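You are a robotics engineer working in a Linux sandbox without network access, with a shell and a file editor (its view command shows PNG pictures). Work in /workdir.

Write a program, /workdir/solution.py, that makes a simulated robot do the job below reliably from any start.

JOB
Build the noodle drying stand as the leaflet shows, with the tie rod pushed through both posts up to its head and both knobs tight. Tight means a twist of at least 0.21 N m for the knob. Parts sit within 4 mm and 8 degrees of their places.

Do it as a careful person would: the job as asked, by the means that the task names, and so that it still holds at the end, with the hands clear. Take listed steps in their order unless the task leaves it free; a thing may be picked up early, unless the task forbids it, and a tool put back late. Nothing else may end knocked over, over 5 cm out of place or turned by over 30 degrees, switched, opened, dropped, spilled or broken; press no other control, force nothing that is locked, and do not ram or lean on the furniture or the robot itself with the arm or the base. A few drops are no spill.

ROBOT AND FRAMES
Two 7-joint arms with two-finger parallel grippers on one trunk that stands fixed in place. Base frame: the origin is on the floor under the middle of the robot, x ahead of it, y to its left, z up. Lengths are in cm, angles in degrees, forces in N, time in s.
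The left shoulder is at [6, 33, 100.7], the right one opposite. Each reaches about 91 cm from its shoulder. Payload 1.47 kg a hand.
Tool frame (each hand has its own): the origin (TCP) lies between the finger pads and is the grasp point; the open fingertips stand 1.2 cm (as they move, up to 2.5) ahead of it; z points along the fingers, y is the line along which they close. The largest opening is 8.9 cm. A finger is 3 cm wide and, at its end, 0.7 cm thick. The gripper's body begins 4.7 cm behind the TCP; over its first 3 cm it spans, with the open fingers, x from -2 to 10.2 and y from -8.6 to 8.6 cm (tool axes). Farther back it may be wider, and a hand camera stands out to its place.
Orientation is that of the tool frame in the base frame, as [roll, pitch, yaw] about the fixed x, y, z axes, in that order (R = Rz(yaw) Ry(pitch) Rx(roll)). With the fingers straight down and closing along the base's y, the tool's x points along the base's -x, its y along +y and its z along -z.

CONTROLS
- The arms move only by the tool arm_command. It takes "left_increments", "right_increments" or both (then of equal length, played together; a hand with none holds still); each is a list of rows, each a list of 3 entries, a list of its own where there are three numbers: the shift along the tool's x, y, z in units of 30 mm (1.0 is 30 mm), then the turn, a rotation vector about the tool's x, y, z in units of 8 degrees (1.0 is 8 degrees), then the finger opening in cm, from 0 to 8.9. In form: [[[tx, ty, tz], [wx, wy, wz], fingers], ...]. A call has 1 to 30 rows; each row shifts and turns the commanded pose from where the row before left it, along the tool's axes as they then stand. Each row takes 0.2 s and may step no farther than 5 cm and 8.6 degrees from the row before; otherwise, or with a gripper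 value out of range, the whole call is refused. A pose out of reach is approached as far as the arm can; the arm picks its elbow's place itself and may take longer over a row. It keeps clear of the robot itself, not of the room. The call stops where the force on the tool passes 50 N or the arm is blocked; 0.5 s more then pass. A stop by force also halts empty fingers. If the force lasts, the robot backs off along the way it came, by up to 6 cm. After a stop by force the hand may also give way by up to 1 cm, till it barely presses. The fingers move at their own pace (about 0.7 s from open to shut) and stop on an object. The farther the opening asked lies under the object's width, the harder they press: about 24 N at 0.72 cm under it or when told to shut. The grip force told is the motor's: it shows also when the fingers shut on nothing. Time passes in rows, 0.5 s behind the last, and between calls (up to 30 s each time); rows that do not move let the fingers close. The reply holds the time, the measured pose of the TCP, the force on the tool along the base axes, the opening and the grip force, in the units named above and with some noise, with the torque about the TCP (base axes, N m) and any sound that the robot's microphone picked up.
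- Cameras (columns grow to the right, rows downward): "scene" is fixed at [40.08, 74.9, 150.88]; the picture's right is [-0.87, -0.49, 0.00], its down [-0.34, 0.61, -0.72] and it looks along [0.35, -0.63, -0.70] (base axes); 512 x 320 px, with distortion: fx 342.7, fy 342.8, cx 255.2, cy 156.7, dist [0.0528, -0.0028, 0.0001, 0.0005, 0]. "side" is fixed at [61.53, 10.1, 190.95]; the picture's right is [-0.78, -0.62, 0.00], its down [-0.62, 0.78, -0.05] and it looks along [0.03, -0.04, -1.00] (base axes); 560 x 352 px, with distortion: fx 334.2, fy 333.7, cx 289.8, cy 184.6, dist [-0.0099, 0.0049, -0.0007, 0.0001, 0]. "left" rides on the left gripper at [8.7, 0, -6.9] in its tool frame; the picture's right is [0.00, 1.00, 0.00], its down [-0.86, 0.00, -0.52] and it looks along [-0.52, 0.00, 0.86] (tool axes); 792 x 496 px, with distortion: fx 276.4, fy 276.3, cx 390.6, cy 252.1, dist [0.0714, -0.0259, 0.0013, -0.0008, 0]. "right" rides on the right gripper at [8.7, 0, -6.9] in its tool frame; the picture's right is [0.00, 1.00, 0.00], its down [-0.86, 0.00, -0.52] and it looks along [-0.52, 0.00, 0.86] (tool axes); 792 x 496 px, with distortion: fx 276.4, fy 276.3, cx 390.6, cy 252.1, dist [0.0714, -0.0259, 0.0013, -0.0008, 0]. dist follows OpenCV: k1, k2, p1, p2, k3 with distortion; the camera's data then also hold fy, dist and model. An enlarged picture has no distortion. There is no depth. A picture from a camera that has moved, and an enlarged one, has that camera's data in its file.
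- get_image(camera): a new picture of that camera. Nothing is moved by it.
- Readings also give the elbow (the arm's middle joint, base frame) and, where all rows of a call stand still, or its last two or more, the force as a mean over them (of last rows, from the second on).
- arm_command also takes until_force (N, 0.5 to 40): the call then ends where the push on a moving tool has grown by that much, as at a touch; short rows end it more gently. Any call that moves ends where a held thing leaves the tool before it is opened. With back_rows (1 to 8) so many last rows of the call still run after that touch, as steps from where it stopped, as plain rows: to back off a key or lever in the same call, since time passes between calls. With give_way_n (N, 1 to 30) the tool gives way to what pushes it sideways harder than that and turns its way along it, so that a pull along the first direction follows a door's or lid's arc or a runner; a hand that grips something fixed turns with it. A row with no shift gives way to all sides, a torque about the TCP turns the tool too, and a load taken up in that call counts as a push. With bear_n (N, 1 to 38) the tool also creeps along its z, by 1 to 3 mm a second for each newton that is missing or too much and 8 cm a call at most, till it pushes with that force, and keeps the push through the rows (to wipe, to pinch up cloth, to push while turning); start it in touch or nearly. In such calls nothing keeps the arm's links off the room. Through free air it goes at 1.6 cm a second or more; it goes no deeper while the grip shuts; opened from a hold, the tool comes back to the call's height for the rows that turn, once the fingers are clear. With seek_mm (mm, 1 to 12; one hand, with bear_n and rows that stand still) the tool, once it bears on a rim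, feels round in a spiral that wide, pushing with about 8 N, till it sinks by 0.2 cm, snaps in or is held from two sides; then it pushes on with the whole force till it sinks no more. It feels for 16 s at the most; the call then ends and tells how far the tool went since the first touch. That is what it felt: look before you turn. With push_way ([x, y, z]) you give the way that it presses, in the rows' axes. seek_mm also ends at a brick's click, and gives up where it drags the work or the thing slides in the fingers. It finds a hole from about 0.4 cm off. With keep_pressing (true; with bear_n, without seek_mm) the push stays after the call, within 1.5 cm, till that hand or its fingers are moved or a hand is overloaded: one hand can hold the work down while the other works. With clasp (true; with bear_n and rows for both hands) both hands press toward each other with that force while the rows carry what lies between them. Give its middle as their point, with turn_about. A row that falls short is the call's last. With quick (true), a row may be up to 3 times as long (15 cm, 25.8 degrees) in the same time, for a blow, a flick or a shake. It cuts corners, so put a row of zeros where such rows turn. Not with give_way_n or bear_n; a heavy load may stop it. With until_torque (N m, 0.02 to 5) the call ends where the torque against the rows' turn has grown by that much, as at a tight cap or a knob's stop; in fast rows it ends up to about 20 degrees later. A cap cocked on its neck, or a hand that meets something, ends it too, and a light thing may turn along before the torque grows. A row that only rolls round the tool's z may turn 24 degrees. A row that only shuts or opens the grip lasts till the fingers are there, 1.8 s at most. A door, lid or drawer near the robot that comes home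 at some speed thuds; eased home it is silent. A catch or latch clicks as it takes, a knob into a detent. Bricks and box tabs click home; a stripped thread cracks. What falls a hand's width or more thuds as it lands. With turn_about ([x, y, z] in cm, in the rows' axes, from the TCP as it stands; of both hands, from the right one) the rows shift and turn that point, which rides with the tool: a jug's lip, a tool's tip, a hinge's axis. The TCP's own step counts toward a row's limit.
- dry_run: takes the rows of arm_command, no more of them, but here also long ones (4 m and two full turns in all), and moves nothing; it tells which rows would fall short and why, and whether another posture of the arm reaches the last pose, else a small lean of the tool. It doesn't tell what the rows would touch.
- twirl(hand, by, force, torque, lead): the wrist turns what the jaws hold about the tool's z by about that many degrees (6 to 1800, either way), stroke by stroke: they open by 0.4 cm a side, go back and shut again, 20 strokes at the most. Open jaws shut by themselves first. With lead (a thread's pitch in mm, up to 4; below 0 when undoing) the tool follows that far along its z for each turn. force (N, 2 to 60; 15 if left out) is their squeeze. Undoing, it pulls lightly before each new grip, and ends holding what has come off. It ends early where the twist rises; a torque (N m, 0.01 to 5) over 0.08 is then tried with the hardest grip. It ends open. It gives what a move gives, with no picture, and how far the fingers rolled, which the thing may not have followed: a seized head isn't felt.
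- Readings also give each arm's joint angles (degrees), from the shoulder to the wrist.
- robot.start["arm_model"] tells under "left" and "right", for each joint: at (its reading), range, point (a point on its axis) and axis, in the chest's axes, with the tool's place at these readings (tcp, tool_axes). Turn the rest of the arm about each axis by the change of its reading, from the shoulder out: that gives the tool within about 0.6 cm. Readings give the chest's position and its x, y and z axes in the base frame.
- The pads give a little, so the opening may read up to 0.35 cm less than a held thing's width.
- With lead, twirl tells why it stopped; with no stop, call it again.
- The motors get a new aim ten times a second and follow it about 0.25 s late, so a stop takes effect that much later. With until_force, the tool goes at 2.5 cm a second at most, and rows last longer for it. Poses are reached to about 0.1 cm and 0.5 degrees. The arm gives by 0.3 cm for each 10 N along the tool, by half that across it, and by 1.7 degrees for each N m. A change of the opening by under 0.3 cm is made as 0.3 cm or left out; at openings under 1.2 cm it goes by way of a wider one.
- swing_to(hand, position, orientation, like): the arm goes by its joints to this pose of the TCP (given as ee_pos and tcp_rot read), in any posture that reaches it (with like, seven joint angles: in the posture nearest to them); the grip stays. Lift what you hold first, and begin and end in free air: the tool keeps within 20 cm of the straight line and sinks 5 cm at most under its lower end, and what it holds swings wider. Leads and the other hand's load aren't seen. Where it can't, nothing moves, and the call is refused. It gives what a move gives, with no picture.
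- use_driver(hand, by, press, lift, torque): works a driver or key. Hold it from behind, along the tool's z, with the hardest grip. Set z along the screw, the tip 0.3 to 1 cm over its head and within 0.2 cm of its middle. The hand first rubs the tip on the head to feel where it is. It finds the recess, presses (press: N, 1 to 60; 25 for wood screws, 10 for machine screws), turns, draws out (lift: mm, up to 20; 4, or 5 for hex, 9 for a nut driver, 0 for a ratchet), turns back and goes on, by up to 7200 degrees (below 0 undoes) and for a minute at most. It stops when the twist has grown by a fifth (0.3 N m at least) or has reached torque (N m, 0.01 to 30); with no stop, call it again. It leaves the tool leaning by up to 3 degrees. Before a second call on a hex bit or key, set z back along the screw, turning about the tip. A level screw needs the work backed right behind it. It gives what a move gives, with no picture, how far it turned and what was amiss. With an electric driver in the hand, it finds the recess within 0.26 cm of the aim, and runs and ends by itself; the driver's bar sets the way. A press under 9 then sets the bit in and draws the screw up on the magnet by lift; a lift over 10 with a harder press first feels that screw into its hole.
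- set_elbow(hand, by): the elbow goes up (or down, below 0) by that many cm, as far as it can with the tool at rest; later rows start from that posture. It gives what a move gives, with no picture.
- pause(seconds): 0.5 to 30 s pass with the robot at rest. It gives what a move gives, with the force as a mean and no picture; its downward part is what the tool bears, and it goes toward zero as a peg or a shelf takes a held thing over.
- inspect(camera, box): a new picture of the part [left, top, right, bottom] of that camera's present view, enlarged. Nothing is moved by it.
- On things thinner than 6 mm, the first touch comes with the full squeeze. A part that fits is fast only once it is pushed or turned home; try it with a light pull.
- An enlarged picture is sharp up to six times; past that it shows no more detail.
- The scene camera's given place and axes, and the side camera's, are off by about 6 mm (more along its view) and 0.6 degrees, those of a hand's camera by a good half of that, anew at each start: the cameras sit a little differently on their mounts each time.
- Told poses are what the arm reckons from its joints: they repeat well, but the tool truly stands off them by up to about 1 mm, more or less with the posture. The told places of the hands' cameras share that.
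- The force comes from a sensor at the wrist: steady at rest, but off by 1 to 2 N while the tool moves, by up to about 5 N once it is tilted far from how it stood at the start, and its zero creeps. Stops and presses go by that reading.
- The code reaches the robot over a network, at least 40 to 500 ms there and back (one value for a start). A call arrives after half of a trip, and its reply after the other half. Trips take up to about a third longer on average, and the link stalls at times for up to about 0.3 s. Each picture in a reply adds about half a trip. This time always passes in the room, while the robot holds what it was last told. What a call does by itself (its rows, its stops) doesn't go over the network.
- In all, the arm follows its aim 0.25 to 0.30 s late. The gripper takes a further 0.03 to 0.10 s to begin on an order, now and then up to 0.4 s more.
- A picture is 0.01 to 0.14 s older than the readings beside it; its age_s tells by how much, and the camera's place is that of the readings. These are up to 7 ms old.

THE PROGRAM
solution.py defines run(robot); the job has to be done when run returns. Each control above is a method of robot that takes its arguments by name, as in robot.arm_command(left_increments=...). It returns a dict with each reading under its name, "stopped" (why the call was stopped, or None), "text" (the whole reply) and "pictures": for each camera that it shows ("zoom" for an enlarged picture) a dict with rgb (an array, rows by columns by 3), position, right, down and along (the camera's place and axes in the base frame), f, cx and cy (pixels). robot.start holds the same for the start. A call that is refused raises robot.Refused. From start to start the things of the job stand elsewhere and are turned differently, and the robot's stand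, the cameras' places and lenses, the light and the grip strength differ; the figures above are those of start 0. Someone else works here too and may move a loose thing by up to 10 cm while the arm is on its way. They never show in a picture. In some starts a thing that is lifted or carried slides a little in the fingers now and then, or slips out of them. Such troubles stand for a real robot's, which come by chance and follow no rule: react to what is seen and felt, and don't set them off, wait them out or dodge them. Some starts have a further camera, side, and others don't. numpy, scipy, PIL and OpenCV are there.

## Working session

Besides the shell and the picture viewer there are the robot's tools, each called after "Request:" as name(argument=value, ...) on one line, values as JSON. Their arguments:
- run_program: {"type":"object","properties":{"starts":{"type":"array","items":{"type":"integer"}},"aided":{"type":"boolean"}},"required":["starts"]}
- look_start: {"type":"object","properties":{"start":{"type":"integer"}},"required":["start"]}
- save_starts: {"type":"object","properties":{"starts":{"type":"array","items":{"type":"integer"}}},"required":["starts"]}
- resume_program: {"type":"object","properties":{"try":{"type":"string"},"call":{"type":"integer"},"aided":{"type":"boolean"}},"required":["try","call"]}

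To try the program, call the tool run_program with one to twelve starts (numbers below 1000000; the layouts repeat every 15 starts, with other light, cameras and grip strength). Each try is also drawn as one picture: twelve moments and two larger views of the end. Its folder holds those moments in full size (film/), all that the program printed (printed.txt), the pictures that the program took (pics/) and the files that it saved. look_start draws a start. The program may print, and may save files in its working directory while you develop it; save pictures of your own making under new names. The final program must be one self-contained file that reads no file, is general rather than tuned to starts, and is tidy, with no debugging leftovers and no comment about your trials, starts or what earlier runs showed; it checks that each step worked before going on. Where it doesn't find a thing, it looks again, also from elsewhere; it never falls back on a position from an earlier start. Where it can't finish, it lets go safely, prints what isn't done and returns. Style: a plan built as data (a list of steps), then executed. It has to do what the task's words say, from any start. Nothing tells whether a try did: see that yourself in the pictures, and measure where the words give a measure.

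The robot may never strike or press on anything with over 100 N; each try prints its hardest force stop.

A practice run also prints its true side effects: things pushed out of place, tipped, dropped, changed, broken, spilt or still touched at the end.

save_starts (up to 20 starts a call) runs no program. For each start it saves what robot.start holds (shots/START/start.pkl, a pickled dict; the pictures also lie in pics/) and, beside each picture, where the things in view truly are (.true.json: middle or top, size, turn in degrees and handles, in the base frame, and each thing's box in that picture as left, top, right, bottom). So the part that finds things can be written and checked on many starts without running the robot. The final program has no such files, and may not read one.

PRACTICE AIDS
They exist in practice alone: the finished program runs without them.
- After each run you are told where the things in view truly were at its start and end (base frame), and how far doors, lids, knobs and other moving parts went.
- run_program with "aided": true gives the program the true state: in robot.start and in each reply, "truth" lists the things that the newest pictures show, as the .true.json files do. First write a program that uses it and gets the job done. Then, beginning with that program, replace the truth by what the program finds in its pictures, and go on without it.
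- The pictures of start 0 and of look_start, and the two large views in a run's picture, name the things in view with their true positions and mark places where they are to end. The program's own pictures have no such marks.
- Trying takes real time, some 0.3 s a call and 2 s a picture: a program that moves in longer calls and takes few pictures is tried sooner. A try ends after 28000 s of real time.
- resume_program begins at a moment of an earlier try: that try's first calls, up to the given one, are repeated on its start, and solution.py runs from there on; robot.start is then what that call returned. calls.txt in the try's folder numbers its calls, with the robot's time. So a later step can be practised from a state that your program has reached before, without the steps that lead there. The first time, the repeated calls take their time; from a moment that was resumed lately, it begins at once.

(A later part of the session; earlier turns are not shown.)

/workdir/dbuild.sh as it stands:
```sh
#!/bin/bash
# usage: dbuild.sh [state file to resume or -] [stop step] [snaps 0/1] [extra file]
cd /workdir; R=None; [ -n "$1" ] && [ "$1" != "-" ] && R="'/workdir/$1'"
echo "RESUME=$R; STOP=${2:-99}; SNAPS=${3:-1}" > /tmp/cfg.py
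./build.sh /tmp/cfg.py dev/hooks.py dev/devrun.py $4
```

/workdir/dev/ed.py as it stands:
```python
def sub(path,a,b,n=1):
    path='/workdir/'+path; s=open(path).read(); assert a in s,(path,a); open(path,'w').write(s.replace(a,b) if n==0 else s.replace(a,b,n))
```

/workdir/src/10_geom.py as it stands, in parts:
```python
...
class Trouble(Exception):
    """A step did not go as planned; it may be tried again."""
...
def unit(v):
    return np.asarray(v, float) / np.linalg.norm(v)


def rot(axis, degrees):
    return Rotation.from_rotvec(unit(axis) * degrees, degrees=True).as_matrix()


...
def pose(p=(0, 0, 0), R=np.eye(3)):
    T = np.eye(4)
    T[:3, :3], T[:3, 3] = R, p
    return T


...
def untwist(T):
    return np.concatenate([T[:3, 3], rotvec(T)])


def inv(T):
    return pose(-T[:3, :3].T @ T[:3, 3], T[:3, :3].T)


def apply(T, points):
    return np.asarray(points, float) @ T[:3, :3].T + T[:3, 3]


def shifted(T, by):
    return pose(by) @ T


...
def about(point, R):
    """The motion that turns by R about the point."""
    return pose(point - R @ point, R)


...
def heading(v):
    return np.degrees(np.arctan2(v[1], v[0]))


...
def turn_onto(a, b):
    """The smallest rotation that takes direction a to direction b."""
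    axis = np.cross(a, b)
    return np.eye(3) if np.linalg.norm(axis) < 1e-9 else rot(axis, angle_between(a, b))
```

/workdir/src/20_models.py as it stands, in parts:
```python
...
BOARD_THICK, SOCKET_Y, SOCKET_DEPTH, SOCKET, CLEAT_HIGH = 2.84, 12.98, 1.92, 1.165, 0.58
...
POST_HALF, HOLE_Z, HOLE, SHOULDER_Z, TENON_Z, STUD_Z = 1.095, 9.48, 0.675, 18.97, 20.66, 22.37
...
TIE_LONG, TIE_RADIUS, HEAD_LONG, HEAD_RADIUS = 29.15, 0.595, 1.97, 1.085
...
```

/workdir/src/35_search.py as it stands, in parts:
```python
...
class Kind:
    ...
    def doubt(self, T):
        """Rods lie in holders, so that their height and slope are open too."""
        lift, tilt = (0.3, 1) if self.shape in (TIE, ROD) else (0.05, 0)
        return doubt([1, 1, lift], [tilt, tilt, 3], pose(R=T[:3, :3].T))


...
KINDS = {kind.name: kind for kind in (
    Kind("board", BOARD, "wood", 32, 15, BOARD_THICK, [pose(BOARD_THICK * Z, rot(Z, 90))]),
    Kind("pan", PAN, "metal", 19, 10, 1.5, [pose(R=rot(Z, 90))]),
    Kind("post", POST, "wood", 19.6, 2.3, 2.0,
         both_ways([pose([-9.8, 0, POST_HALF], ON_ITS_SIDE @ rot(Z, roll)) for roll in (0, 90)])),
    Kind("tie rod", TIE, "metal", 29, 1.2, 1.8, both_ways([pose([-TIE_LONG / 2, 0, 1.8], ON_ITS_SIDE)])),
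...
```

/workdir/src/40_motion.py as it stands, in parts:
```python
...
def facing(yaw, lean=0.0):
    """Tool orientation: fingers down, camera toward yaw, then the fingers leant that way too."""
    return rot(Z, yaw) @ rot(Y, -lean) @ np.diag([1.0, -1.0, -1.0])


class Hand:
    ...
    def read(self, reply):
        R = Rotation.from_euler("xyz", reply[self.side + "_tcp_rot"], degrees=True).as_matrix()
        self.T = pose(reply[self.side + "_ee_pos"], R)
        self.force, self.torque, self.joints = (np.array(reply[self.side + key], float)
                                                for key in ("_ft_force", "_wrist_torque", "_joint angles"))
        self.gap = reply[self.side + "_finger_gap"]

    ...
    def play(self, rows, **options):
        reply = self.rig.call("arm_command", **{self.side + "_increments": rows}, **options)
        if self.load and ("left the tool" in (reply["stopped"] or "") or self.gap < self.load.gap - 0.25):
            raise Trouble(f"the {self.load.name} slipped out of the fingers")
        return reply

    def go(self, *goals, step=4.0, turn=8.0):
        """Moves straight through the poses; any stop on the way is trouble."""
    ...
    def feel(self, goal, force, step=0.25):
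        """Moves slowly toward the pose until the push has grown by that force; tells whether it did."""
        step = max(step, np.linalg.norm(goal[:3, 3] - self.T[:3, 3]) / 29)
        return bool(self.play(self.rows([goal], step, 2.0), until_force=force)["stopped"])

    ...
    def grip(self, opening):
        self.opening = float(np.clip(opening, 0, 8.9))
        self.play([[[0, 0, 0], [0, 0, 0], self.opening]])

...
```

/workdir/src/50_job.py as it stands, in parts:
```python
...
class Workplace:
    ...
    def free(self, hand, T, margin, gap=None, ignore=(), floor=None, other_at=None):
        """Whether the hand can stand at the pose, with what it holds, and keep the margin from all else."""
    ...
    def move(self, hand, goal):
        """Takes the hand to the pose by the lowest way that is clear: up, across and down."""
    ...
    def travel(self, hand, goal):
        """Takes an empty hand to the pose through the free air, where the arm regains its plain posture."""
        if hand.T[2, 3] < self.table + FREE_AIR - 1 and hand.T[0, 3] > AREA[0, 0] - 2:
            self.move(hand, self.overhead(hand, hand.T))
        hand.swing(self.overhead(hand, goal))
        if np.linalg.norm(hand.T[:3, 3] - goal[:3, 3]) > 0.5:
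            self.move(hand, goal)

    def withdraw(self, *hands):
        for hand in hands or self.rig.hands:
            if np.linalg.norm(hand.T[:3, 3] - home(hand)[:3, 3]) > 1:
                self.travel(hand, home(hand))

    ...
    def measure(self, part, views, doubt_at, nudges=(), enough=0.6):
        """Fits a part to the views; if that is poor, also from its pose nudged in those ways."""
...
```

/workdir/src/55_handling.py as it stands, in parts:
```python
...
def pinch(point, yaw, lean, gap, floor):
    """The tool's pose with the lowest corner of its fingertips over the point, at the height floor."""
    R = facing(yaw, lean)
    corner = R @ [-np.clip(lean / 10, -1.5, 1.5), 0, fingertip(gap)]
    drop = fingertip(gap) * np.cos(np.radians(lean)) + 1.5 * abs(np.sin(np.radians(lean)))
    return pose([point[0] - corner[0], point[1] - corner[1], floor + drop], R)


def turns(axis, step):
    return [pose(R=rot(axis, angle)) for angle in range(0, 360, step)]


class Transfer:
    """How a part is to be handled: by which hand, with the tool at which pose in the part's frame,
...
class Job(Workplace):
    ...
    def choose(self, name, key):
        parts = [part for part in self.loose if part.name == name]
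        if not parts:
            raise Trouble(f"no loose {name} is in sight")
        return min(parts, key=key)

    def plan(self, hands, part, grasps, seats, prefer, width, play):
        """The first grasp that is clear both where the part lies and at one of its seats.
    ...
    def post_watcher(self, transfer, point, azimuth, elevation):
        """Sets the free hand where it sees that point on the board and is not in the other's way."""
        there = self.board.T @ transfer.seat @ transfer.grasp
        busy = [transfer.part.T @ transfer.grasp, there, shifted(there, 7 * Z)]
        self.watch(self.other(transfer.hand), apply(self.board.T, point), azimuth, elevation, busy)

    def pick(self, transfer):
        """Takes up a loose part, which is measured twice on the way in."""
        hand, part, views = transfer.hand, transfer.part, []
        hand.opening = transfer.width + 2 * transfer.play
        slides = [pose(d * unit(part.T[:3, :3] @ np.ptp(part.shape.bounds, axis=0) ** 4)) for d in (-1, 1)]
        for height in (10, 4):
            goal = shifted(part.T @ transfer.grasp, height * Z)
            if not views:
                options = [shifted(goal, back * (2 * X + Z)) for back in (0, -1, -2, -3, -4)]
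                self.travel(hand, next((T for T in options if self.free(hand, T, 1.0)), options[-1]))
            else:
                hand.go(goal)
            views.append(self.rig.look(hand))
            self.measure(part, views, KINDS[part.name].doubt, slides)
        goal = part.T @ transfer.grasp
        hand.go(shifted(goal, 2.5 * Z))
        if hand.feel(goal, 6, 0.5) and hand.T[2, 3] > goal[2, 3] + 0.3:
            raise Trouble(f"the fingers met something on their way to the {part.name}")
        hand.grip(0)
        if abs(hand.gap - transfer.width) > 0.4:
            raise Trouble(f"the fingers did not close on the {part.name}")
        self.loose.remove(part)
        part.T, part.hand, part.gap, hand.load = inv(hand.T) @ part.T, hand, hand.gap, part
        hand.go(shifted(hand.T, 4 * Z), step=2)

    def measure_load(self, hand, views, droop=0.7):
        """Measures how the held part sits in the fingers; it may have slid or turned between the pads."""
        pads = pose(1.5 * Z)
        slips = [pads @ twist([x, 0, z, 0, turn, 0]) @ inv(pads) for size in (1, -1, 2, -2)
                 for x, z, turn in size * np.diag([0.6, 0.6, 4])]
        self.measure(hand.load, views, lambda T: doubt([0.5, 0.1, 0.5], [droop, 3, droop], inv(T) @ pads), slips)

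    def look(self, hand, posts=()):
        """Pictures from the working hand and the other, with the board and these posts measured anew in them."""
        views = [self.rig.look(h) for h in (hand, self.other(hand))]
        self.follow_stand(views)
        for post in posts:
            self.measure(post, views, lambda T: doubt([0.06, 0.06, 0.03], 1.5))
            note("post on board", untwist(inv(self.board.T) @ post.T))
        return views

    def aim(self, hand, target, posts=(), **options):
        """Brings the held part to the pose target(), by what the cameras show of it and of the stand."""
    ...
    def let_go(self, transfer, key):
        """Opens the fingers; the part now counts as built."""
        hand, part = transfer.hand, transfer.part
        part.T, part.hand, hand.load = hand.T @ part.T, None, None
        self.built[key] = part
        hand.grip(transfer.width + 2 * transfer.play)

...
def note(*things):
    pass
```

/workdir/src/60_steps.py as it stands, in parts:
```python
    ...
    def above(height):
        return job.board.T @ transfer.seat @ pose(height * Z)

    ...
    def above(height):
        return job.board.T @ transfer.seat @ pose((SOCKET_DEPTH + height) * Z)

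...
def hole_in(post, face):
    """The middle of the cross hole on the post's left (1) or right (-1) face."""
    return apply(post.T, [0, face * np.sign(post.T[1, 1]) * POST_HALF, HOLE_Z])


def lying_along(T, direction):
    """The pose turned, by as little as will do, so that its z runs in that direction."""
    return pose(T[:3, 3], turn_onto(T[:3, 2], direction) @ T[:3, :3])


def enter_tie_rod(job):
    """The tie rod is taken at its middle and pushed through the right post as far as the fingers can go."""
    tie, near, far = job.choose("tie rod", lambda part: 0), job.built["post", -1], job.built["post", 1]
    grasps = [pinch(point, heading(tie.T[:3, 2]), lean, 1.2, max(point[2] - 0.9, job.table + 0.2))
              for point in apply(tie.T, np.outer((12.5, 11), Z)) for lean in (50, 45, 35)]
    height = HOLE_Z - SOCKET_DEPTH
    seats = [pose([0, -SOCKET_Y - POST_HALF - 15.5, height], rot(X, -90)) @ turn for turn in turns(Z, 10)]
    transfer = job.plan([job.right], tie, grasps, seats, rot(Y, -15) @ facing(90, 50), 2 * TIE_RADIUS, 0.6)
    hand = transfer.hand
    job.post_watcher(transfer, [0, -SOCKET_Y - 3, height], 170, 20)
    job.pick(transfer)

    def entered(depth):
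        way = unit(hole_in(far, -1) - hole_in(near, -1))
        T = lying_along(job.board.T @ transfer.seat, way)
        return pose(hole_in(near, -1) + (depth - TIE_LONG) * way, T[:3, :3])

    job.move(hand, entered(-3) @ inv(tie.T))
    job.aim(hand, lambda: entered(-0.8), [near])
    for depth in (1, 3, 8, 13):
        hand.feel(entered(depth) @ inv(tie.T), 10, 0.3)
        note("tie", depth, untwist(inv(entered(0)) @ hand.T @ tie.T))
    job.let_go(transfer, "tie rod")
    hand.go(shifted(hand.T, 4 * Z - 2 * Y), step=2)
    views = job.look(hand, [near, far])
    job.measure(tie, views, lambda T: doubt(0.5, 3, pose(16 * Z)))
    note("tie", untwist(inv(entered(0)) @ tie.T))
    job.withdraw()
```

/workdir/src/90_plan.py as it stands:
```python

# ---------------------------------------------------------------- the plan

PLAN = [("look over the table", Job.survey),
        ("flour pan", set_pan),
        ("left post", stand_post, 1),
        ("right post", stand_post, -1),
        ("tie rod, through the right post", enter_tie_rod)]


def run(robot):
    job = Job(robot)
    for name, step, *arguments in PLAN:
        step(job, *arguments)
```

View /workdir/runs/012_start3/dbg_114_tierod.jpg

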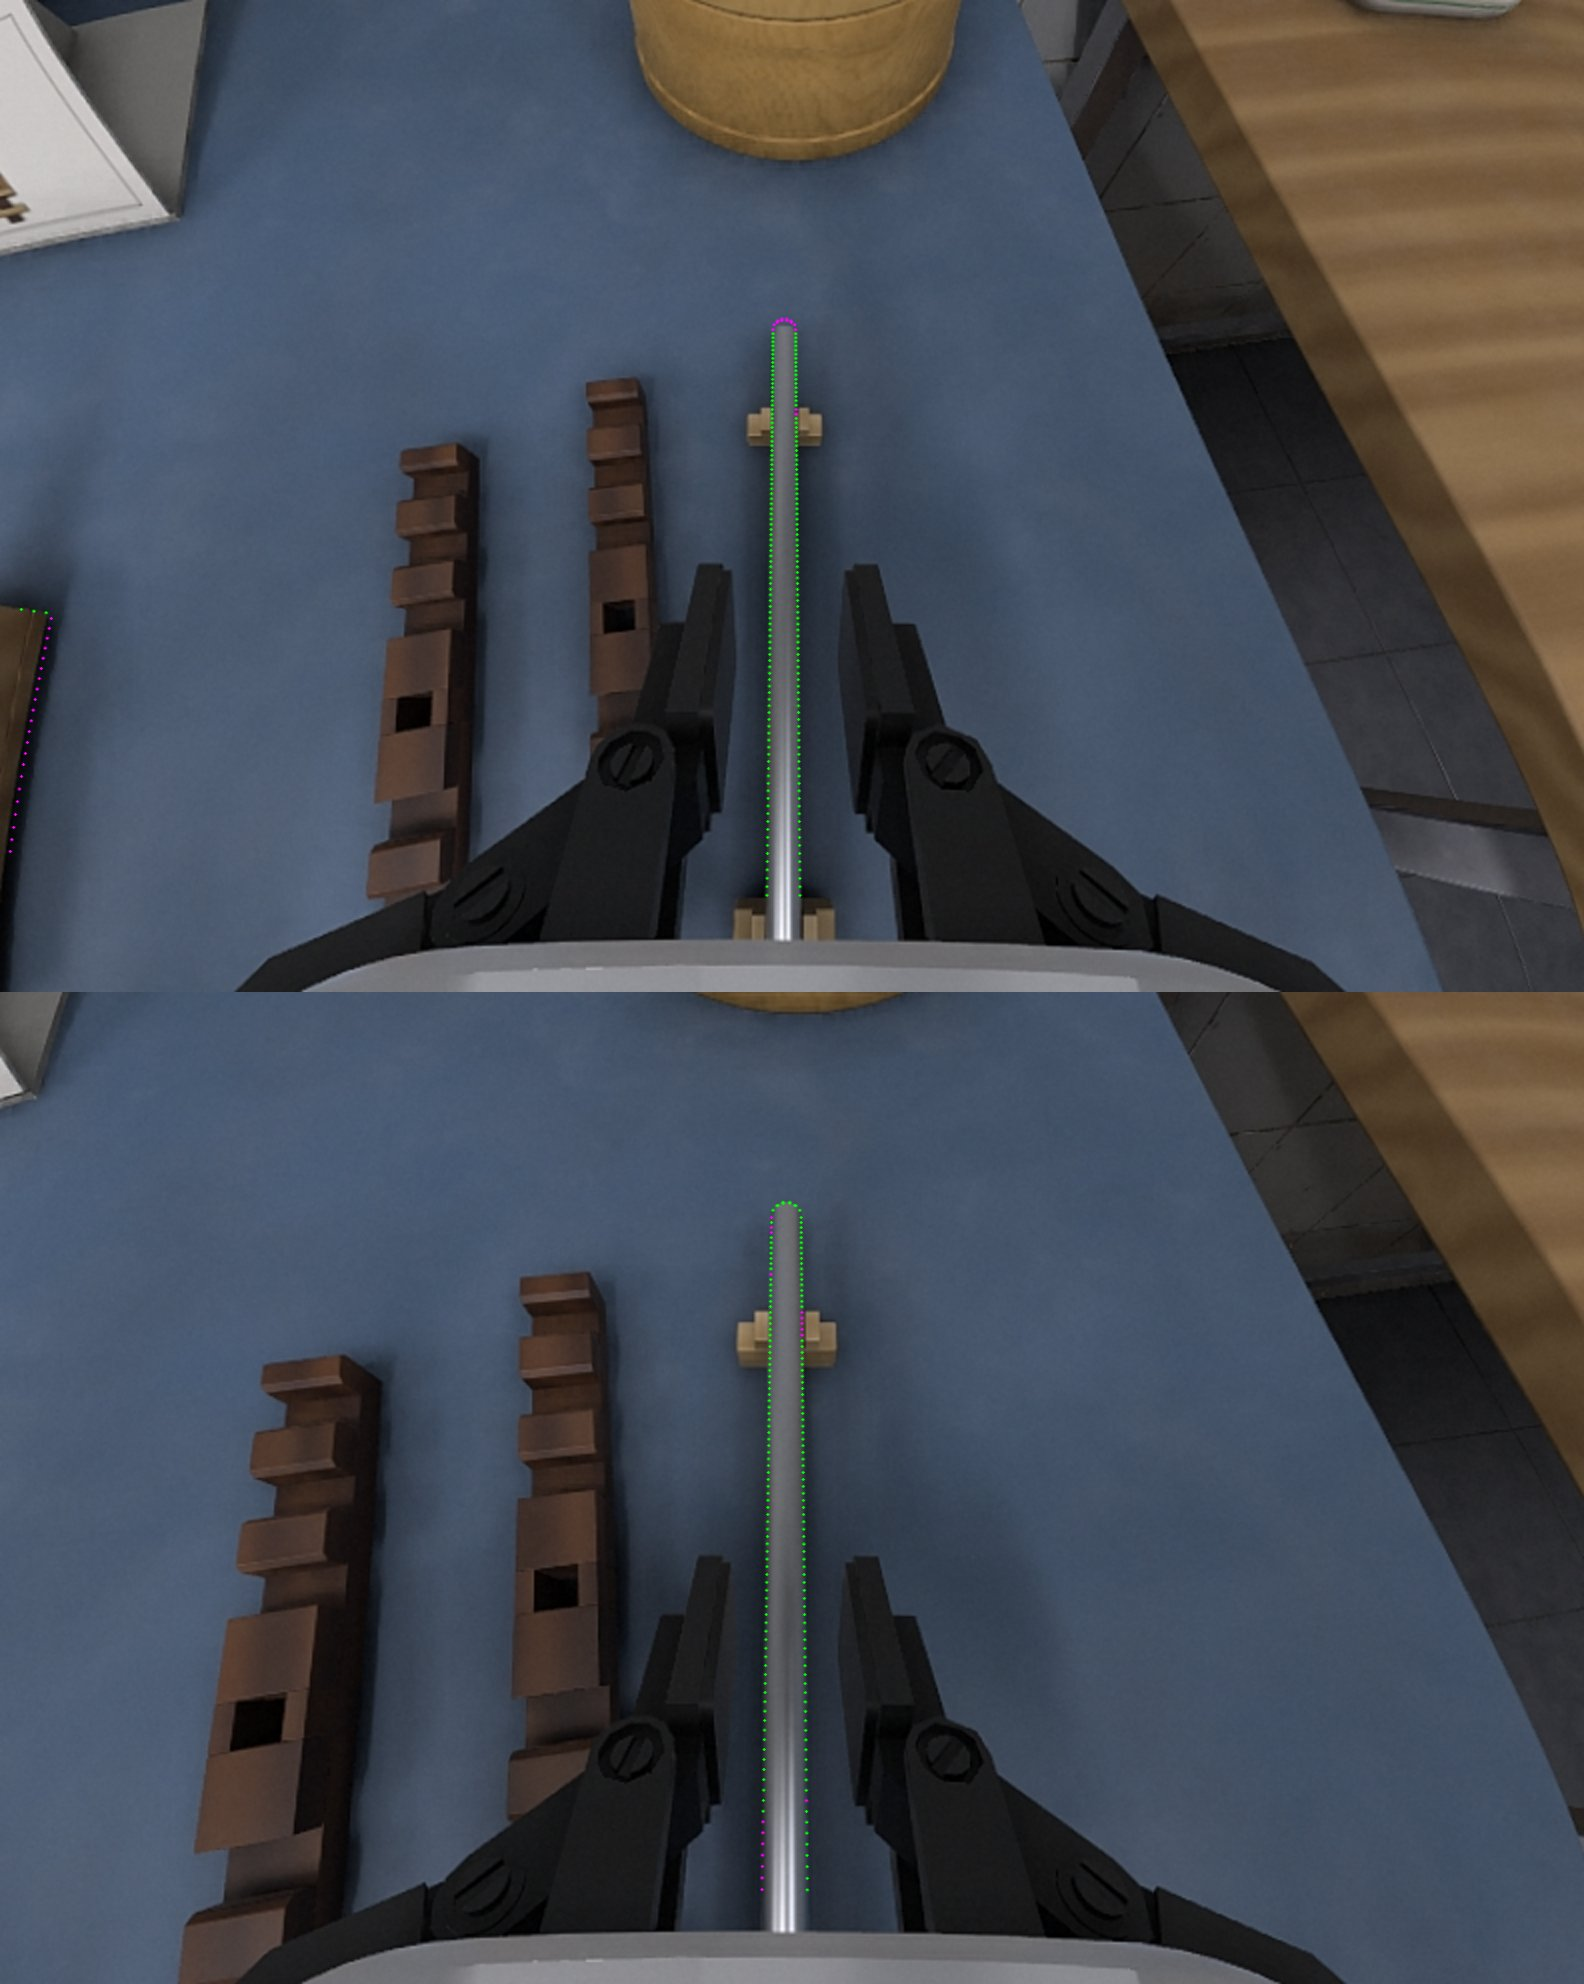

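View /workdir/runs/012_start3/dbg_128_tierod.jpg

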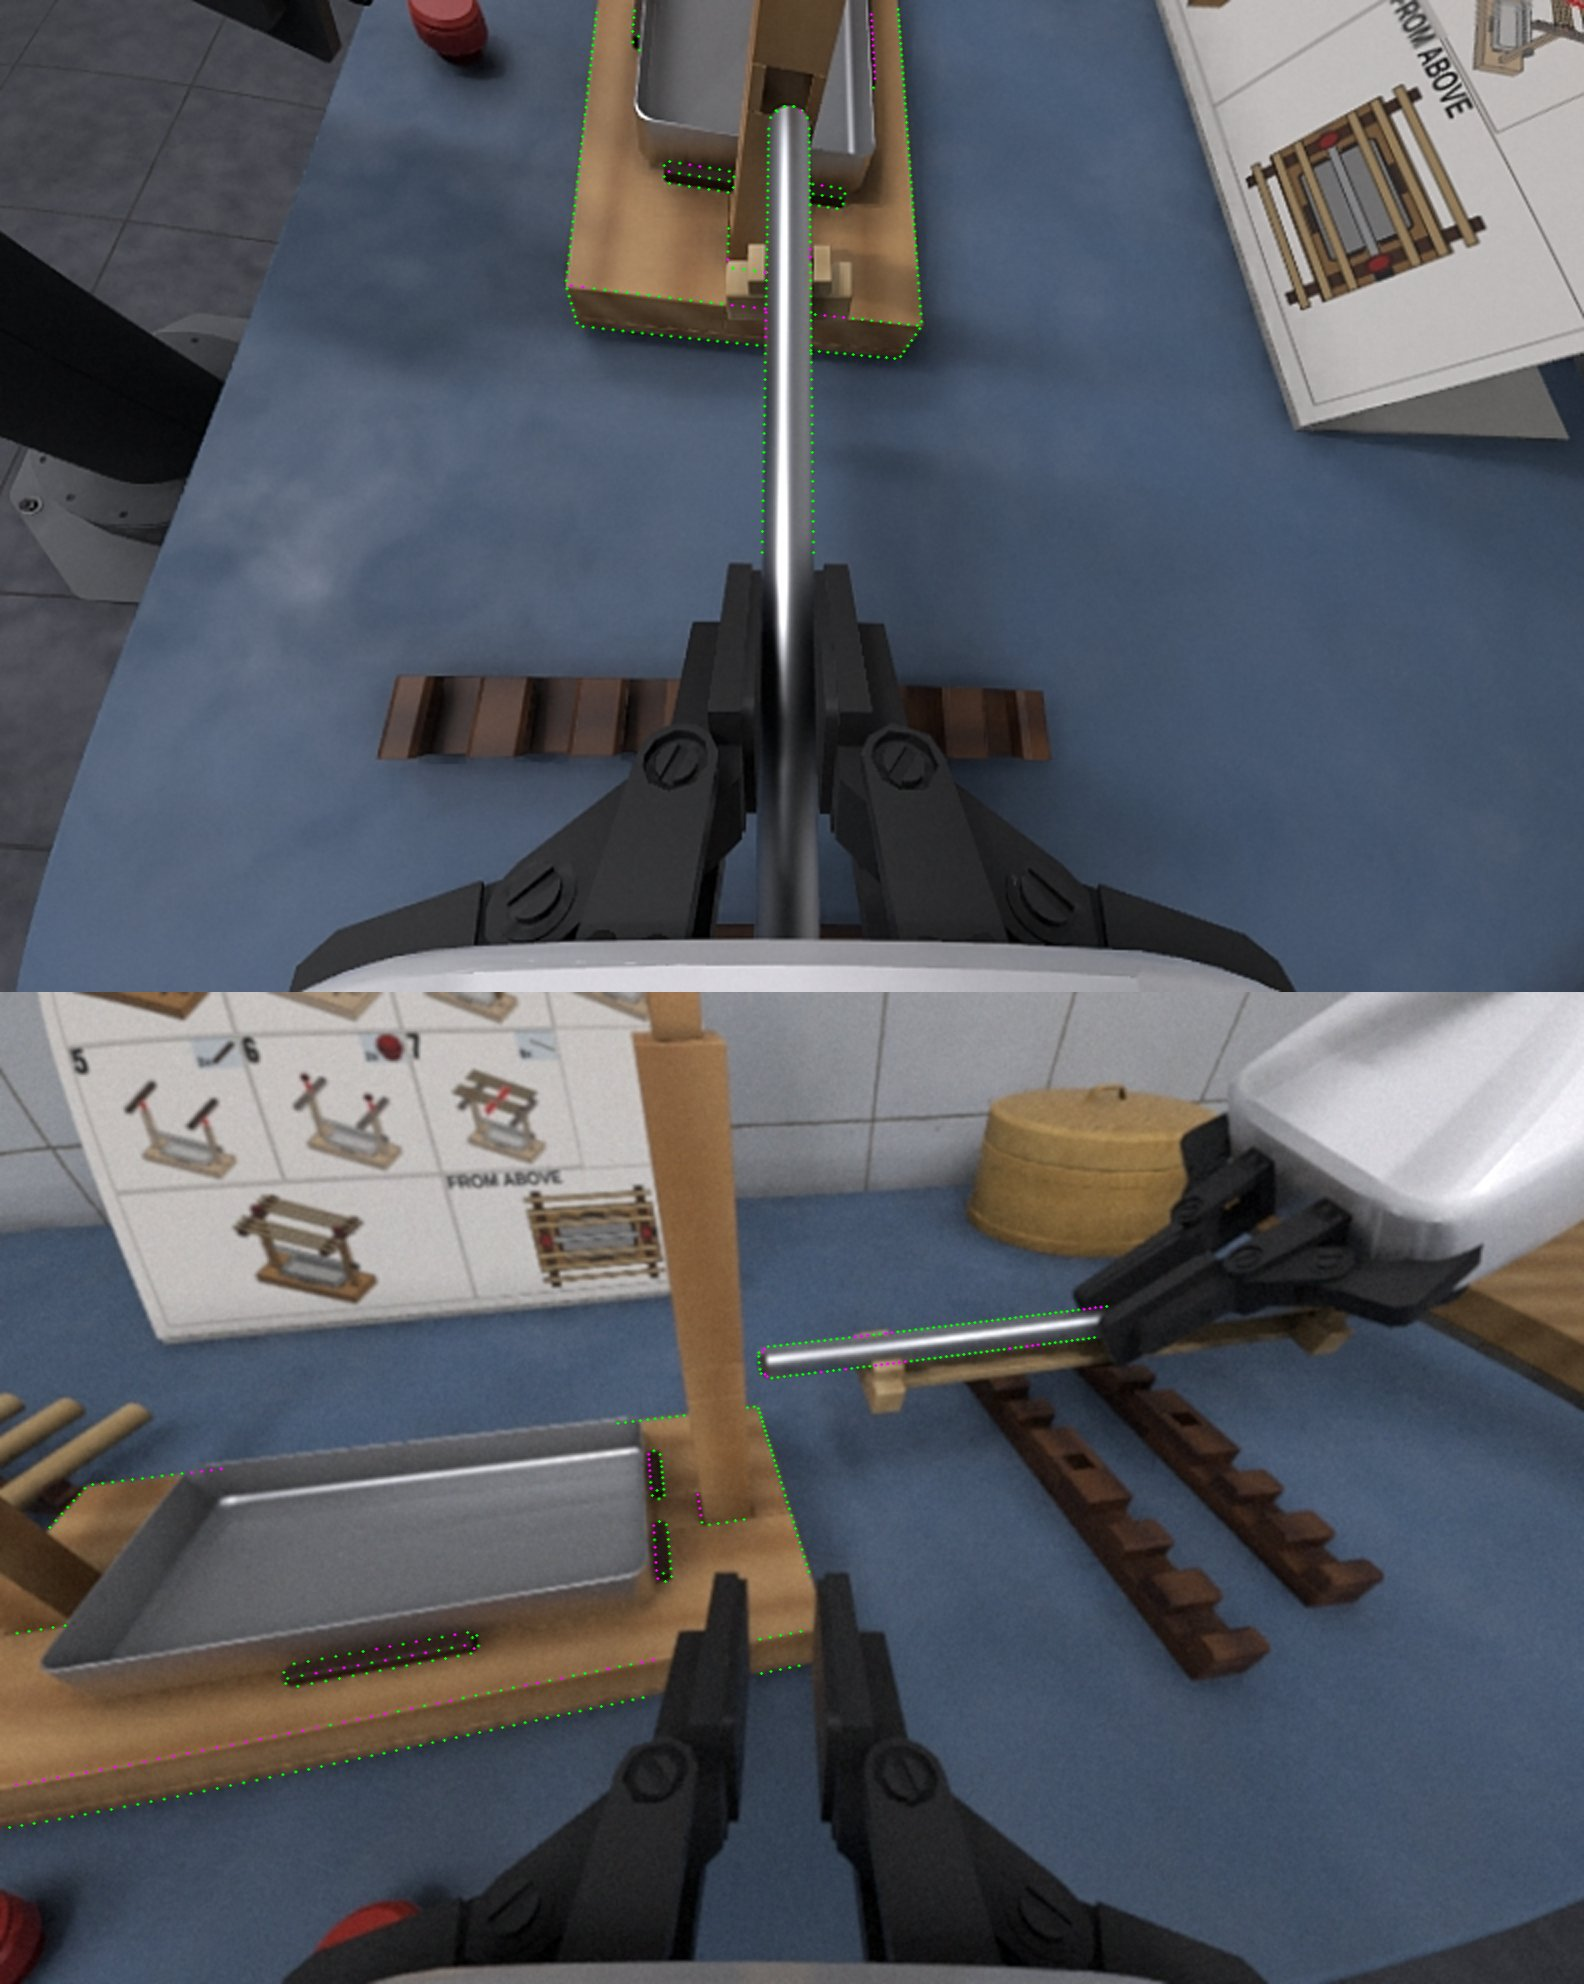

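```bash
cd /workdir && python3 - <<'E'
exec(open('dev/ed.py').read())
sub('src/35_search.py',"lift, tilt = (0.3, 1) if","lift, tilt = (0.15, 0.5) if")
h='src/55_handling.py'
s=open(h).read()
i=s.index("    def pick(self"); j=s.index("    def measure_load")
s=s[:i]+'''    def pick(self, transfer):
        """Takes up a loose part, which is measured on the way in: from beside it and from above."""
        hand, part = transfer.hand, transfer.part
        hand.opening = transfer.width + 2 * transfer.play
        slides = [pose(d * unit(part.T[:3, :3] @ np.ptp(part.shape.bounds, axis=0) ** 4)) for d in (-1, 1)]
        goal = part.T @ transfer.grasp
        lookouts = [shifted(goal, 8 * Z - back * X + aside * hand.sign * goal[:3, 1] * np.sign(goal[1, 1]))
                    for back in (0, 3, 6, 9) for aside in (8, -8)]
        self.travel(hand, next((T for T in lookouts if self.free(hand, T, 1.0)), lookouts[-1]))
        views = [self.rig.look(hand)]
        self.measure(part, views, KINDS[part.name].doubt, slides)
        self.move(hand, shifted(part.T @ transfer.grasp, 4 * Z))
        self.measure(part, views + [self.rig.look(hand)], KINDS[part.name].doubt, slides)
        self.close_on(transfer, Z)
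        hand.go(shifted(hand.T, 4 * Z), step=2)

    def close_on(self, transfer, way_out):
        """Brings the open fingers round the part, against that direction, and shuts them."""
        hand, part, goal = transfer.hand, transfer.part, transfer.part.T @ transfer.grasp
        hand.go(shifted(goal, 2.5 * way_out))
        if hand.feel(goal, 5, 0.5) and (hand.T - goal)[:3, 3] @ way_out > 0.25:
            raise Trouble(f"the fingers met something on their way to the {part.name}")
        hand.grip(0)
        if abs(hand.gap - transfer.width) > 0.4:
            raise Trouble(f"the fingers did not close on the {part.name}")
        self.loose = [other for other in self.loose if other is not part]
        self.built = {key: other for key, other in self.built.items() if other is not part}
        part.T, part.hand, part.gap, hand.load = inv(hand.T) @ part.T, hand, hand.gap, part

    def hold_board(self):
        """The left hand's fingertips press the board down at its far left corner."""
        hand, corner = self.left, apply(self.board.T, [4.8, 13.5, 0])
        T = pinch(corner, -75, 50, 0, corner[2])
        hand.grip(0)
        self.travel(hand, shifted(T, 2 * Z))
        if not hand.feel(shifted(T, -0.5 * Z), 3):
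            raise Trouble("the fingers missed the board")
        hand.play([[[0, 0, 0], [0, 0, 0], 0]] * 3, bear_n=20, keep_pressing=True, push_way=(-hand.T[2, :3]).tolist())

    def release_board(self):
        self.left.go(shifted(self.left.T, 3 * Z))

'''+s[j:]
open(h,'w').write(s)
sub(h,"""            self.measure(post, views, lambda T: doubt([0.06, 0.06, 0.03], 1.5))
""","""            self.measure(post, views, lambda T: doubt([0.06, 0.06, 0.03], [0.5, 0.5, 0.2]))
""")
f='src/60_steps.py'
s=open(f).read(); i=s.index("def enter_tie_rod")
s=s[:i]+'''def tie_rod_at(job, like, depth):
    """The tie rod's pose, rolled like the given one, with its tip that deep behind the right post's outer face."""
    start = hole_in(job.built["post", -1], -1)
    way = unit(hole_in(job.built["post", 1], -1) - start)
    return pose(start + (depth - TIE_LONG) * way, turn_onto(like[:3, 2], way) @ like[:3, :3])


def enter_tie_rod(job):
    """The tie rod is taken at its middle and pushed through the right post as far as the fingers can go."""
    tie, near = job.choose("tie rod", lambda part: 0), job.built["post", -1]
    grasps = [pinch(point, heading(tie.T[:3, 2]), lean, 1.2, max(point[2] - 0.75, job.table + 0.2))
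              for point in apply(tie.T, np.outer((12.5, 11), Z)) for lean in (50, 45, 35)]
    height = HOLE_Z - SOCKET_DEPTH
    seats = [pose([0, -SOCKET_Y - POST_HALF - 15.5, height], rot(X, -90)) @ turn for turn in turns(Z, 10)]
    transfer = job.plan([job.right], tie, grasps, seats, rot(Y, -15) @ facing(90, 50), 2 * TIE_RADIUS, 0.6)
    hand = transfer.hand
    job.post_watcher(transfer, [0, -SOCKET_Y - 3, height], 170, 20)
    job.pick(transfer)

    def entered(depth):
        return tie_rod_at(job, job.board.T @ transfer.seat, depth)

    job.move(hand, entered(-3) @ inv(tie.T))
    job.aim(hand, lambda: entered(-0.8), [near])
    job.hold_board()
    for depth in (0.5, 1, 2, 3, 5, 8, 13.5):
        hand.feel(entered(depth) @ inv(tie.T), 15, 0.3)
        note("tie", depth, untwist(inv(entered(0)) @ hand.T @ tie.T))
    job.let_go(transfer, "tie rod")
    hand.go(shifted(hand.T, 4 * Z - 2 * Y), step=2)


def thread_tie_rod(job):
    """The tie rod is taken anew between the posts, close to its tip, and led into the left post."""
    hand, tie, far = job.right, job.built["tie rod"], job.built["post", 1]
    way, point = tie.T[:3, 2], apply(tie.T, (TIE_LONG - 6.3) * Z)
    T = about(point, rot(way, -58)) @ pinch(point, heading(way), 12, 1.2, point[2] - 1.2)
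    transfer = Transfer(hand, tie, inv(tie.T) @ T, None, 2 * TIE_RADIUS, 0.8)
    hand.opening = transfer.width + 2 * transfer.play
    back = unit(-T[:3, 2] + way * (way @ T[:3, 2]))
    job.travel(hand, shifted(T, 6 * back))
    job.measure(tie, job.look(hand), lambda T: doubt([0.1, 0.1, 0.5], 1.5, pose(17 * Z)))
    note("tie", untwist(inv(tie_rod_at(job, tie.T, 0)) @ tie.T))
    job.close_on(transfer, back)
    like, span = hand.T @ tie.T, 2 * SOCKET_Y

    def entered(depth):
        return tie_rod_at(job, like, depth)

    hand.feel(entered(span - 2) @ inv(tie.T), 15, 0.5)
    job.aim(hand, lambda: entered(span - 0.7), [far])
    for depth in (0.5, 1, 2, 2.8, 3.6):
        hand.feel(entered(span + depth) @ inv(tie.T), 15, 0.2)
        note("tie", depth, untwist(inv(entered(span)) @ hand.T @ tie.T))
    job.let_go(transfer, "tie rod")
    hand.go(shifted(hand.T, 6 * back), step=2)
    job.release_board()
    job.measure(tie, job.look(hand), lambda T: doubt([0.1, 0.1, 0.5], 0.5, pose(17 * Z)))
    note("tie", untwist(inv(tie_rod_at(job, tie.T, TIE_LONG)) @ tie.T))
    job.withdraw()
'''
s=s[:s.index("def lying_along")]+s[s.index("def tie_rod_at"):]
open(f,'w').write(s)
sub('src/90_plan.py',"""enter_tie_rod)]""","""enter_tie_rod),
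        ("tie rod, through the left post", thread_tie_rod)]""")
E
./dbuild.sh runs/012_start3/state_04.pkl 99 1
```

```text
(no output)
```

Request:
resume_program(try="012_start3", call=107, aided=true)

```text
start 3: the program ran to its end; ended at 253 s after 41 calls; force stops 0; side effects: dr base is still touched; picture: runs/013_start3/film.png
truly, at the start (base frame, cm): base board middle [70.7, 0.8, 75.7], turned -88.0 degrees; post middle [70.9, -19.6, 75.1], turned -83.0 degrees; notched bar middle [72.2, -31.3, 75.0], turned -89.0 degrees; post middle [68.3, -26.2, 75.1], turned -85.0 degrees; notched bar middle [74.6, -39.1, 75.0], turned -91.0 degrees; tie rod middle [72.2, -45.6, 75.8], turned -99.0 degrees; drying rod middle [76.0, 44.5, 75.8], turned -107.0 degrees; drying rod middle [74.8, 40.5, 75.8], turned -107.0 degrees; drying rod middle [73.6, 36.5, 75.8], turned -107.0 degrees; drying rod middle [72.4, 32.4, 75.8], turned -107.0 degrees; drying rod middle [71.2, 28.4, 75.8], turned -107.0 degrees; drying rod middle [69.9, 24.3, 75.8], turned -107.0 degrees; flour pan middle [88.0, 3.7, 75.1], turned -87.0 degrees; knob middle [58.6, 10.7, 75.1], turned -98.0 degrees; knob middle [56.5, -1.0, 75.1], turned -82.0 degrees
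truly, at the end (base frame, cm): base board middle [70.7, 0.8, 75.7], turned -88.0 degrees; post middle [70.1, 13.8, 86.1], turned -88.0 degrees; notched bar middle [72.2, -31.3, 75.0], turned -89.0 degrees; post middle [71.3, -12.8, 86.1], turned -88.0 degrees; notched bar middle [74.6, -39.1, 75.0], turned -91.0 degrees; tie rod middle [71.4, -16.4, 83.9], turned 0.0 degrees; drying rod middle [76.0, 44.5, 75.8], turned -107.0 degrees; drying rod middle [74.8, 40.5, 75.8], turned -107.0 degrees; drying rod middle [73.6, 36.5, 75.8], turned -107.0 degrees; drying rod middle [72.4, 32.4, 75.8], turned -107.0 degrees; drying rod middle [71.2, 28.4, 75.8], turned -107.0 degrees; drying rod middle [69.9, 24.3, 75.8], turned -107.0 degrees; flour pan middle [70.6, 0.6, 78.0], turned -88.0 degrees; knob middle [58.6, 10.7, 75.1], turned -98.0 degrees; knob middle [56.5, -1.0, 75.1], turned -82.0 degrees; rod holder middle [73.0, 34.4, 74.9], turned -107.0 degrees
step 4 tie rod, through the right post from call 107
step 5 tie rod, through the left post from call 143
Traceback (most recent call last):
  File "solution.py", line 1181, in run
    try: step(job,*arguments)
         ~~~~^^^^^^^^^^^^^^^^
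  File "solution.py", line 1071, in thread_tie_rod
    job.measure(tie, job.look(hand), lambda T: doubt([0.1, 0.1, 0.5], 1.5, pose(17 * Z)))
    ~~~~~~~~~~~^^^^^^^^^^^^^^^^^^^^^^^^^^^^^^^^^^^^^^^^^^^^^^^^^^^^^^^^^^^^^^^^^^^^^^^^^^
  File "solution.py", line 827, in measure
    raise Trouble(f"the {part.name} is not seen where it should be")
<run_path>.Trouble: the tie rod is not seen where it should be
```

```bash
cd /workdir; ls runs; cut -c1-200 runs/013*/log.txt
```

```text
002_start0
003_start0
004_start0
005_start0
006_start0
007_start0
007_start21
008_start0
009_start0
010_start0
011_start0
011_start3
012_start0
012_start3
013_start3
===== 4 tie rod, through the right post from call 107
  #108 186s swing l [ 57.05 -12.66 108.15] f [-3.   2.4  2.5] tq [-0.01  0.23 -0.28] gap 1.48 q [ 85  39 -32  87  97 -37 -60]   
  #109 188s arm_c l [ 57.12 -12.61  85.4 ] f [-3.1  2.2  3.4] tq [ 0.03  0.34 -0.23] gap 1.48 q [ 83  64 -30  96  70 -42 -11] 6  
  #110 190s swing r [ 69.05 -53.11 108.11] f [ 0.  -0.2 -0.3] tq [ 0.   -0.02  0.02] gap 3.32 q [ 19  10 -38 110  44  16 -44]   
  #111 193s arm_c r [ 69.   -53.08  86.01] f [-0.1 -0.5 -0.7] tq [ 0.03 -0.06  0.06] gap 2.4 q [   5   32  -22  106  120   13 -115] 6  
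* measure tie rod 0.89 139 [ 0.02 -0.17  0.   -0.3   0.12 -0.  ] | est-true [0.09 0.01 0.11] tie rod yaw -99.0 tilt 90
  #113 194s arm_c r [ 70.26 -45.28  81.87] f [ 0.1 -0.3 -0.2] tq [0.02 0.   0.04] gap 2.4 q [  17   38  -27  104  140   11 -126] 3  
* measure tie rod 0.75 258 [-0.1  -0.05  0.1  -0.15  0.37 -0.  ] | est-true [ 0.19 -0.02  0.12] tie rod yaw -99.0 tilt 90
  #115 196s arm_c r [ 70.37 -45.36  80.46] f [ 0.  -0.3 -0.5] tq [ 0.02 -0.04  0.04] gap 2.4 q [  18   40  -28  103  141   13 -126] 1  
  #116 198s arm_c r [ 70.34 -45.3   77.91] f [ 0.3 -0.6 -0.3] tq [0.04 0.   0.07] gap 2.4 q [  18   44  -28  103  146   15 -129] 6 {'until_force': 5} 
  #117 199s arm_c r [ 70.32 -45.33  77.88] f [-0.1 -0.5 -0.3] tq [ 0.02 -0.01  0.04] gap 1.21 q [  17   43  -28  102  145   14 -128] 1  
  #118 200s arm_c r [ 70.33 -45.37  81.94] f [-0.2 -0.4 -1.4] tq [ 0.02 -0.05  0.04] gap 1.21 q [  16   38  -26  103  138   11 -124] 3  
  #119 204s arm_c r [ 71.78 -33.99  86.39] f [ 0.6  0.2 -0.3] tq [-0.09  0.09  0.07] gap 1.21 q [  -6   53  -18   67   63   85 -136] 13  
  #120 205s arm_c r [ 71.66 -31.78  86.35] f [ 0.6  0.5 -0.3] tq [-0.09  0.1   0.07] gap 1.21 q [  -4   51  -17   70   63   83 -135] 1  
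* board 0.84 431 [ 0.05  0.03  0.02 -0.   -0.   -0.05]
* measure post 0.78 202 [ 0.08  0.02  0.   -0.06 -0.48 -0.02] | est-true [0.03 0.11 0.06] post yaw -88.0 tilt 0
* post on board [  0.09 -13.05  -1.94  -0.06  -0.48  -0.95]
* measure tie rod 0.86 245 [ 0.35  0.03 -0.04  0.4  -1.07 -0.04] | est-true [0.07 0.11 0.06] tie rod yaw 2.0 tilt 91
* aim error [ 0.41  0.1  -0.07  0.41 -1.23 -0.01]
  #123 207s arm_c r [ 71.72 -31.68  86.52] f [ 0.2 -0.2 -1. ] tq [0.   0.05 0.01] gap 1.21 q [  -4   50  -17   71   63   82 -135] 1  
* board 0.85 434 [-0.01 -0.    0.   -0.   -0.    0.03]
* measure post 0.85 214 [ 0.05 -0.01 -0.   -0.01 -0.25 -0.03] | est-true [0.03 0.11 0.06] post yaw -88.0 tilt 0
* post on board [  0.14 -13.06  -1.94  -0.07  -0.73  -0.97]
* measure tie rod 0.84 238 [ 0.01 -0.03 -0.08 -0.14  0.12  0.  ] | est-true [0.04 0.08 0.04] tie rod yaw 2.0 tilt 90
* aim error [-0.01 -0.01 -0.1   0.21  0.25  0.07]
  #126 209s arm_c r [ 71.61 -31.55  86.52] f [ 0.2 -0.3 -1.1] tq [0.02 0.05 0.03] gap 1.21 q [  -4   50  -17   70   63   83 -135] 1  
  #127 210s arm_c r [ 71.58 -31.59  86.56] f [ 0.2 -0.3 -0.8] tq [-0.01  0.04  0.03] gap 1.21 q [  -3   50  -17   71   63   82 -135] 1  
  #128 211s arm_c r [ 71.69 -31.65  86.5 ] f [ 0.1 -0.3 -1. ] tq [0.   0.03 0.02] gap 1.21 q [  -4   50  -17   71   63   82 -135] 1  
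  #129 212s arm_c l [ 57.1  -12.59  85.35] f [-3.5  2.6  2.8] tq [-0.02  0.27 -0.29] gap 0.0 q [ 83  64 -30  96  70 -42 -11] 1  
  #130 214s arm_c l [ 57.07 -12.65 108.16] f [-2.9  2.8  3. ] tq [-0.02  0.31 -0.33] gap 0.0 q [ 85  39 -32  87  97 -37 -60] 6  
  #131 217s swing l [ 74.63  15.46 108.14] f [-1.5 -0.7  0.3] tq [ 0.1  -0.14  0.21] gap 0.0 q [-33  49  63  67   2  60 -67]   
  #132 221s arm_c l [74.62 15.41 81.51] f [-1.8 -0.2  0.2] tq [ 0.07 -0.19  0.22] gap 0.0 q [-33  67  55  82   0  36 -83] 12  
  #133 224s arm_c l [74.6  15.25 79.59] f [-2.2 -0.3  0.8] tq [ 0.07 -0.2   0.26] gap 0.0 q [-32  70  55  82   0  35 -84] 10 {'until_force': 3} ["stopped in row 10 (left hand): the force on the tool c
  #134 225s arm_c l [74.61 15.26 79.57] f [-9.3  2.  18.1] tq [-0.03 -0.02  0.21] gap 0.0 q [-33  70  55  81   0  35 -85] 3 {'bear_n': 20, 'keep_pressing': True, 'push_way': [-0.7693995550468951, -0.0
  #135 227s arm_c r [ 71.66 -30.34  86.53] f [ 0.6 -0.7 -0.7] tq [-0.01  0.09  0.09] gap 1.21 q [  -3   50  -17   71   62   82 -134] 5 {'until_force': 15} 
* tie 0.50 [ 0.02 -0.12  0.45 -0.36  0.05  0.08]
  #136 228s arm_c r [ 71.52 -29.9   86.44] f [ 0.7 -2.5 -1. ] tq [-0.07  0.03 -0.05] gap 1.21 q [  -2   49  -17   73   63   80 -134] 2 {'until_force': 15} 
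* tie 1 [0.04 0.15 0.89 0.31 0.26 0.07]
  #137 230s arm_c r [ 71.6  -28.96  86.55] f [ 0.8 -3.8 -1.1] tq [-0.12  0.05 -0.01] gap 1.21 q [  -1   49  -16   73   63   80 -134] 4 {'until_force': 15} 
* tie 2 [ 0.   -0.05  1.84  0.03  0.    0.04]
  #138 231s arm_c r [ 71.54 -27.85  86.6 ] f [ 0.4 -4.  -1.1] tq [-0.16  0.05  0.02] gap 1.21 q [   0   48  -16   74   63   79 -134] 4 {'until_force': 15} 
* tie 3 [-0.05 -0.05  2.95  0.   -0.02 -0.03]
  #139 233s arm_c r [ 71.38 -25.73  86.57] f [ 1.2 -4.1 -0.9] tq [-0.09  0.05 -0.03] gap 1.21 q [   1   47  -15   77   64   77 -134] 7 {'until_force': 15} 
* tie 5 [-0.04  0.04  5.07  0.1   0.   -0.03]
  #140 236s arm_c r [ 71.26 -22.85  86.57] f [ 0.7 -4.1 -1.2] tq [-0.13  0.05 -0.01] gap 1.21 q [   4   46  -14   79   64   74 -133] 10 {'until_force': 15} 
* tie 8 [-0.04  0.04  7.95  0.1   0.   -0.03]
  #141 241s arm_c r [ 71.01 -17.34  86.51] f [ 0.6 -4.2 -1. ] tq [-0.11  0.05  0.03] gap 1.21 q [   9   44  -14   81   66   70 -131] 19 {'until_force': 15} 
* tie 13.50 [ 0.01  0.05 13.47  0.   -0.02 -0.03]
  #142 243s arm_c r [ 70.96 -17.32  86.55] f [0.4 0.  0. ] tq [-0.02  0.06  0.04] gap 2.4 q [  10   44  -14   81   66   70 -131] 1  
  #143 244s arm_c r [ 71.02 -19.05  90.54] f [ 0.6 -0.3  0.1] tq [0.   0.08 0.07] gap 2.4 q [   8   42  -15   80   64   74 -128] 3  
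===== 5 tie rod, through the left post from call 143
  #144 246s arm_c r [ 71.04 -19.06 108.12] f [0.1 0.  0.3] tq [-0.05  0.03  0.02] gap 2.81 q [   5   35  -14   64   58   87 -110] 5  
  #145 249s swing r [ 64.46  -5.74 108.06] f [ 0.2 -0.4 -0.3] tq [0.03 0.   0.05] gap 2.81 q [ 79   9 -61 120 -42  -4 -33]   
  #146 252s arm_c r [64.47 -5.7  88.55] f [ 0.1 -0.5 -0.3] tq [ 0.03 -0.01  0.06] gap 2.81 q [ 75  49 -62 125 -26 -37 -21] 5  
* board 0.85 342 [-0.01 -0.05 -0.03  0.   -0.    0.02]
* measure tie rod 0.46 70 [ 1.03  0.99  0.    3.22 -3.4  -0.  ] | est-true [-0.26  0.93  0.24] tie rod yaw 0.0 tilt 97
Traceback (most recent call last):
  File "solution.py", line 1181, in run
    try: step(job,*arguments)
         ~~~~^^^^^^^^^^^^^^^^
  File "solution.py", line 1071, in thread_tie_rod
    job.measure(tie, job.look(hand), lambda T: doubt([0.1, 0.1, 0.5], 1.5, pose(17 * Z)))
    ~~~~~~~~~~~^^^^^^^^^^^^^^^^^^^^^^^^^^^^^^^^^^^^^^^^^^^^^^^^^^^^^^^^^^^^^^^^^^^^^^^^^^
  File "solution.py", line 827, in measure
    raise Trouble(f"the {part.name} is not seen where it should be")
<run_path>.Trouble: the tie rod is not seen where it should be
```

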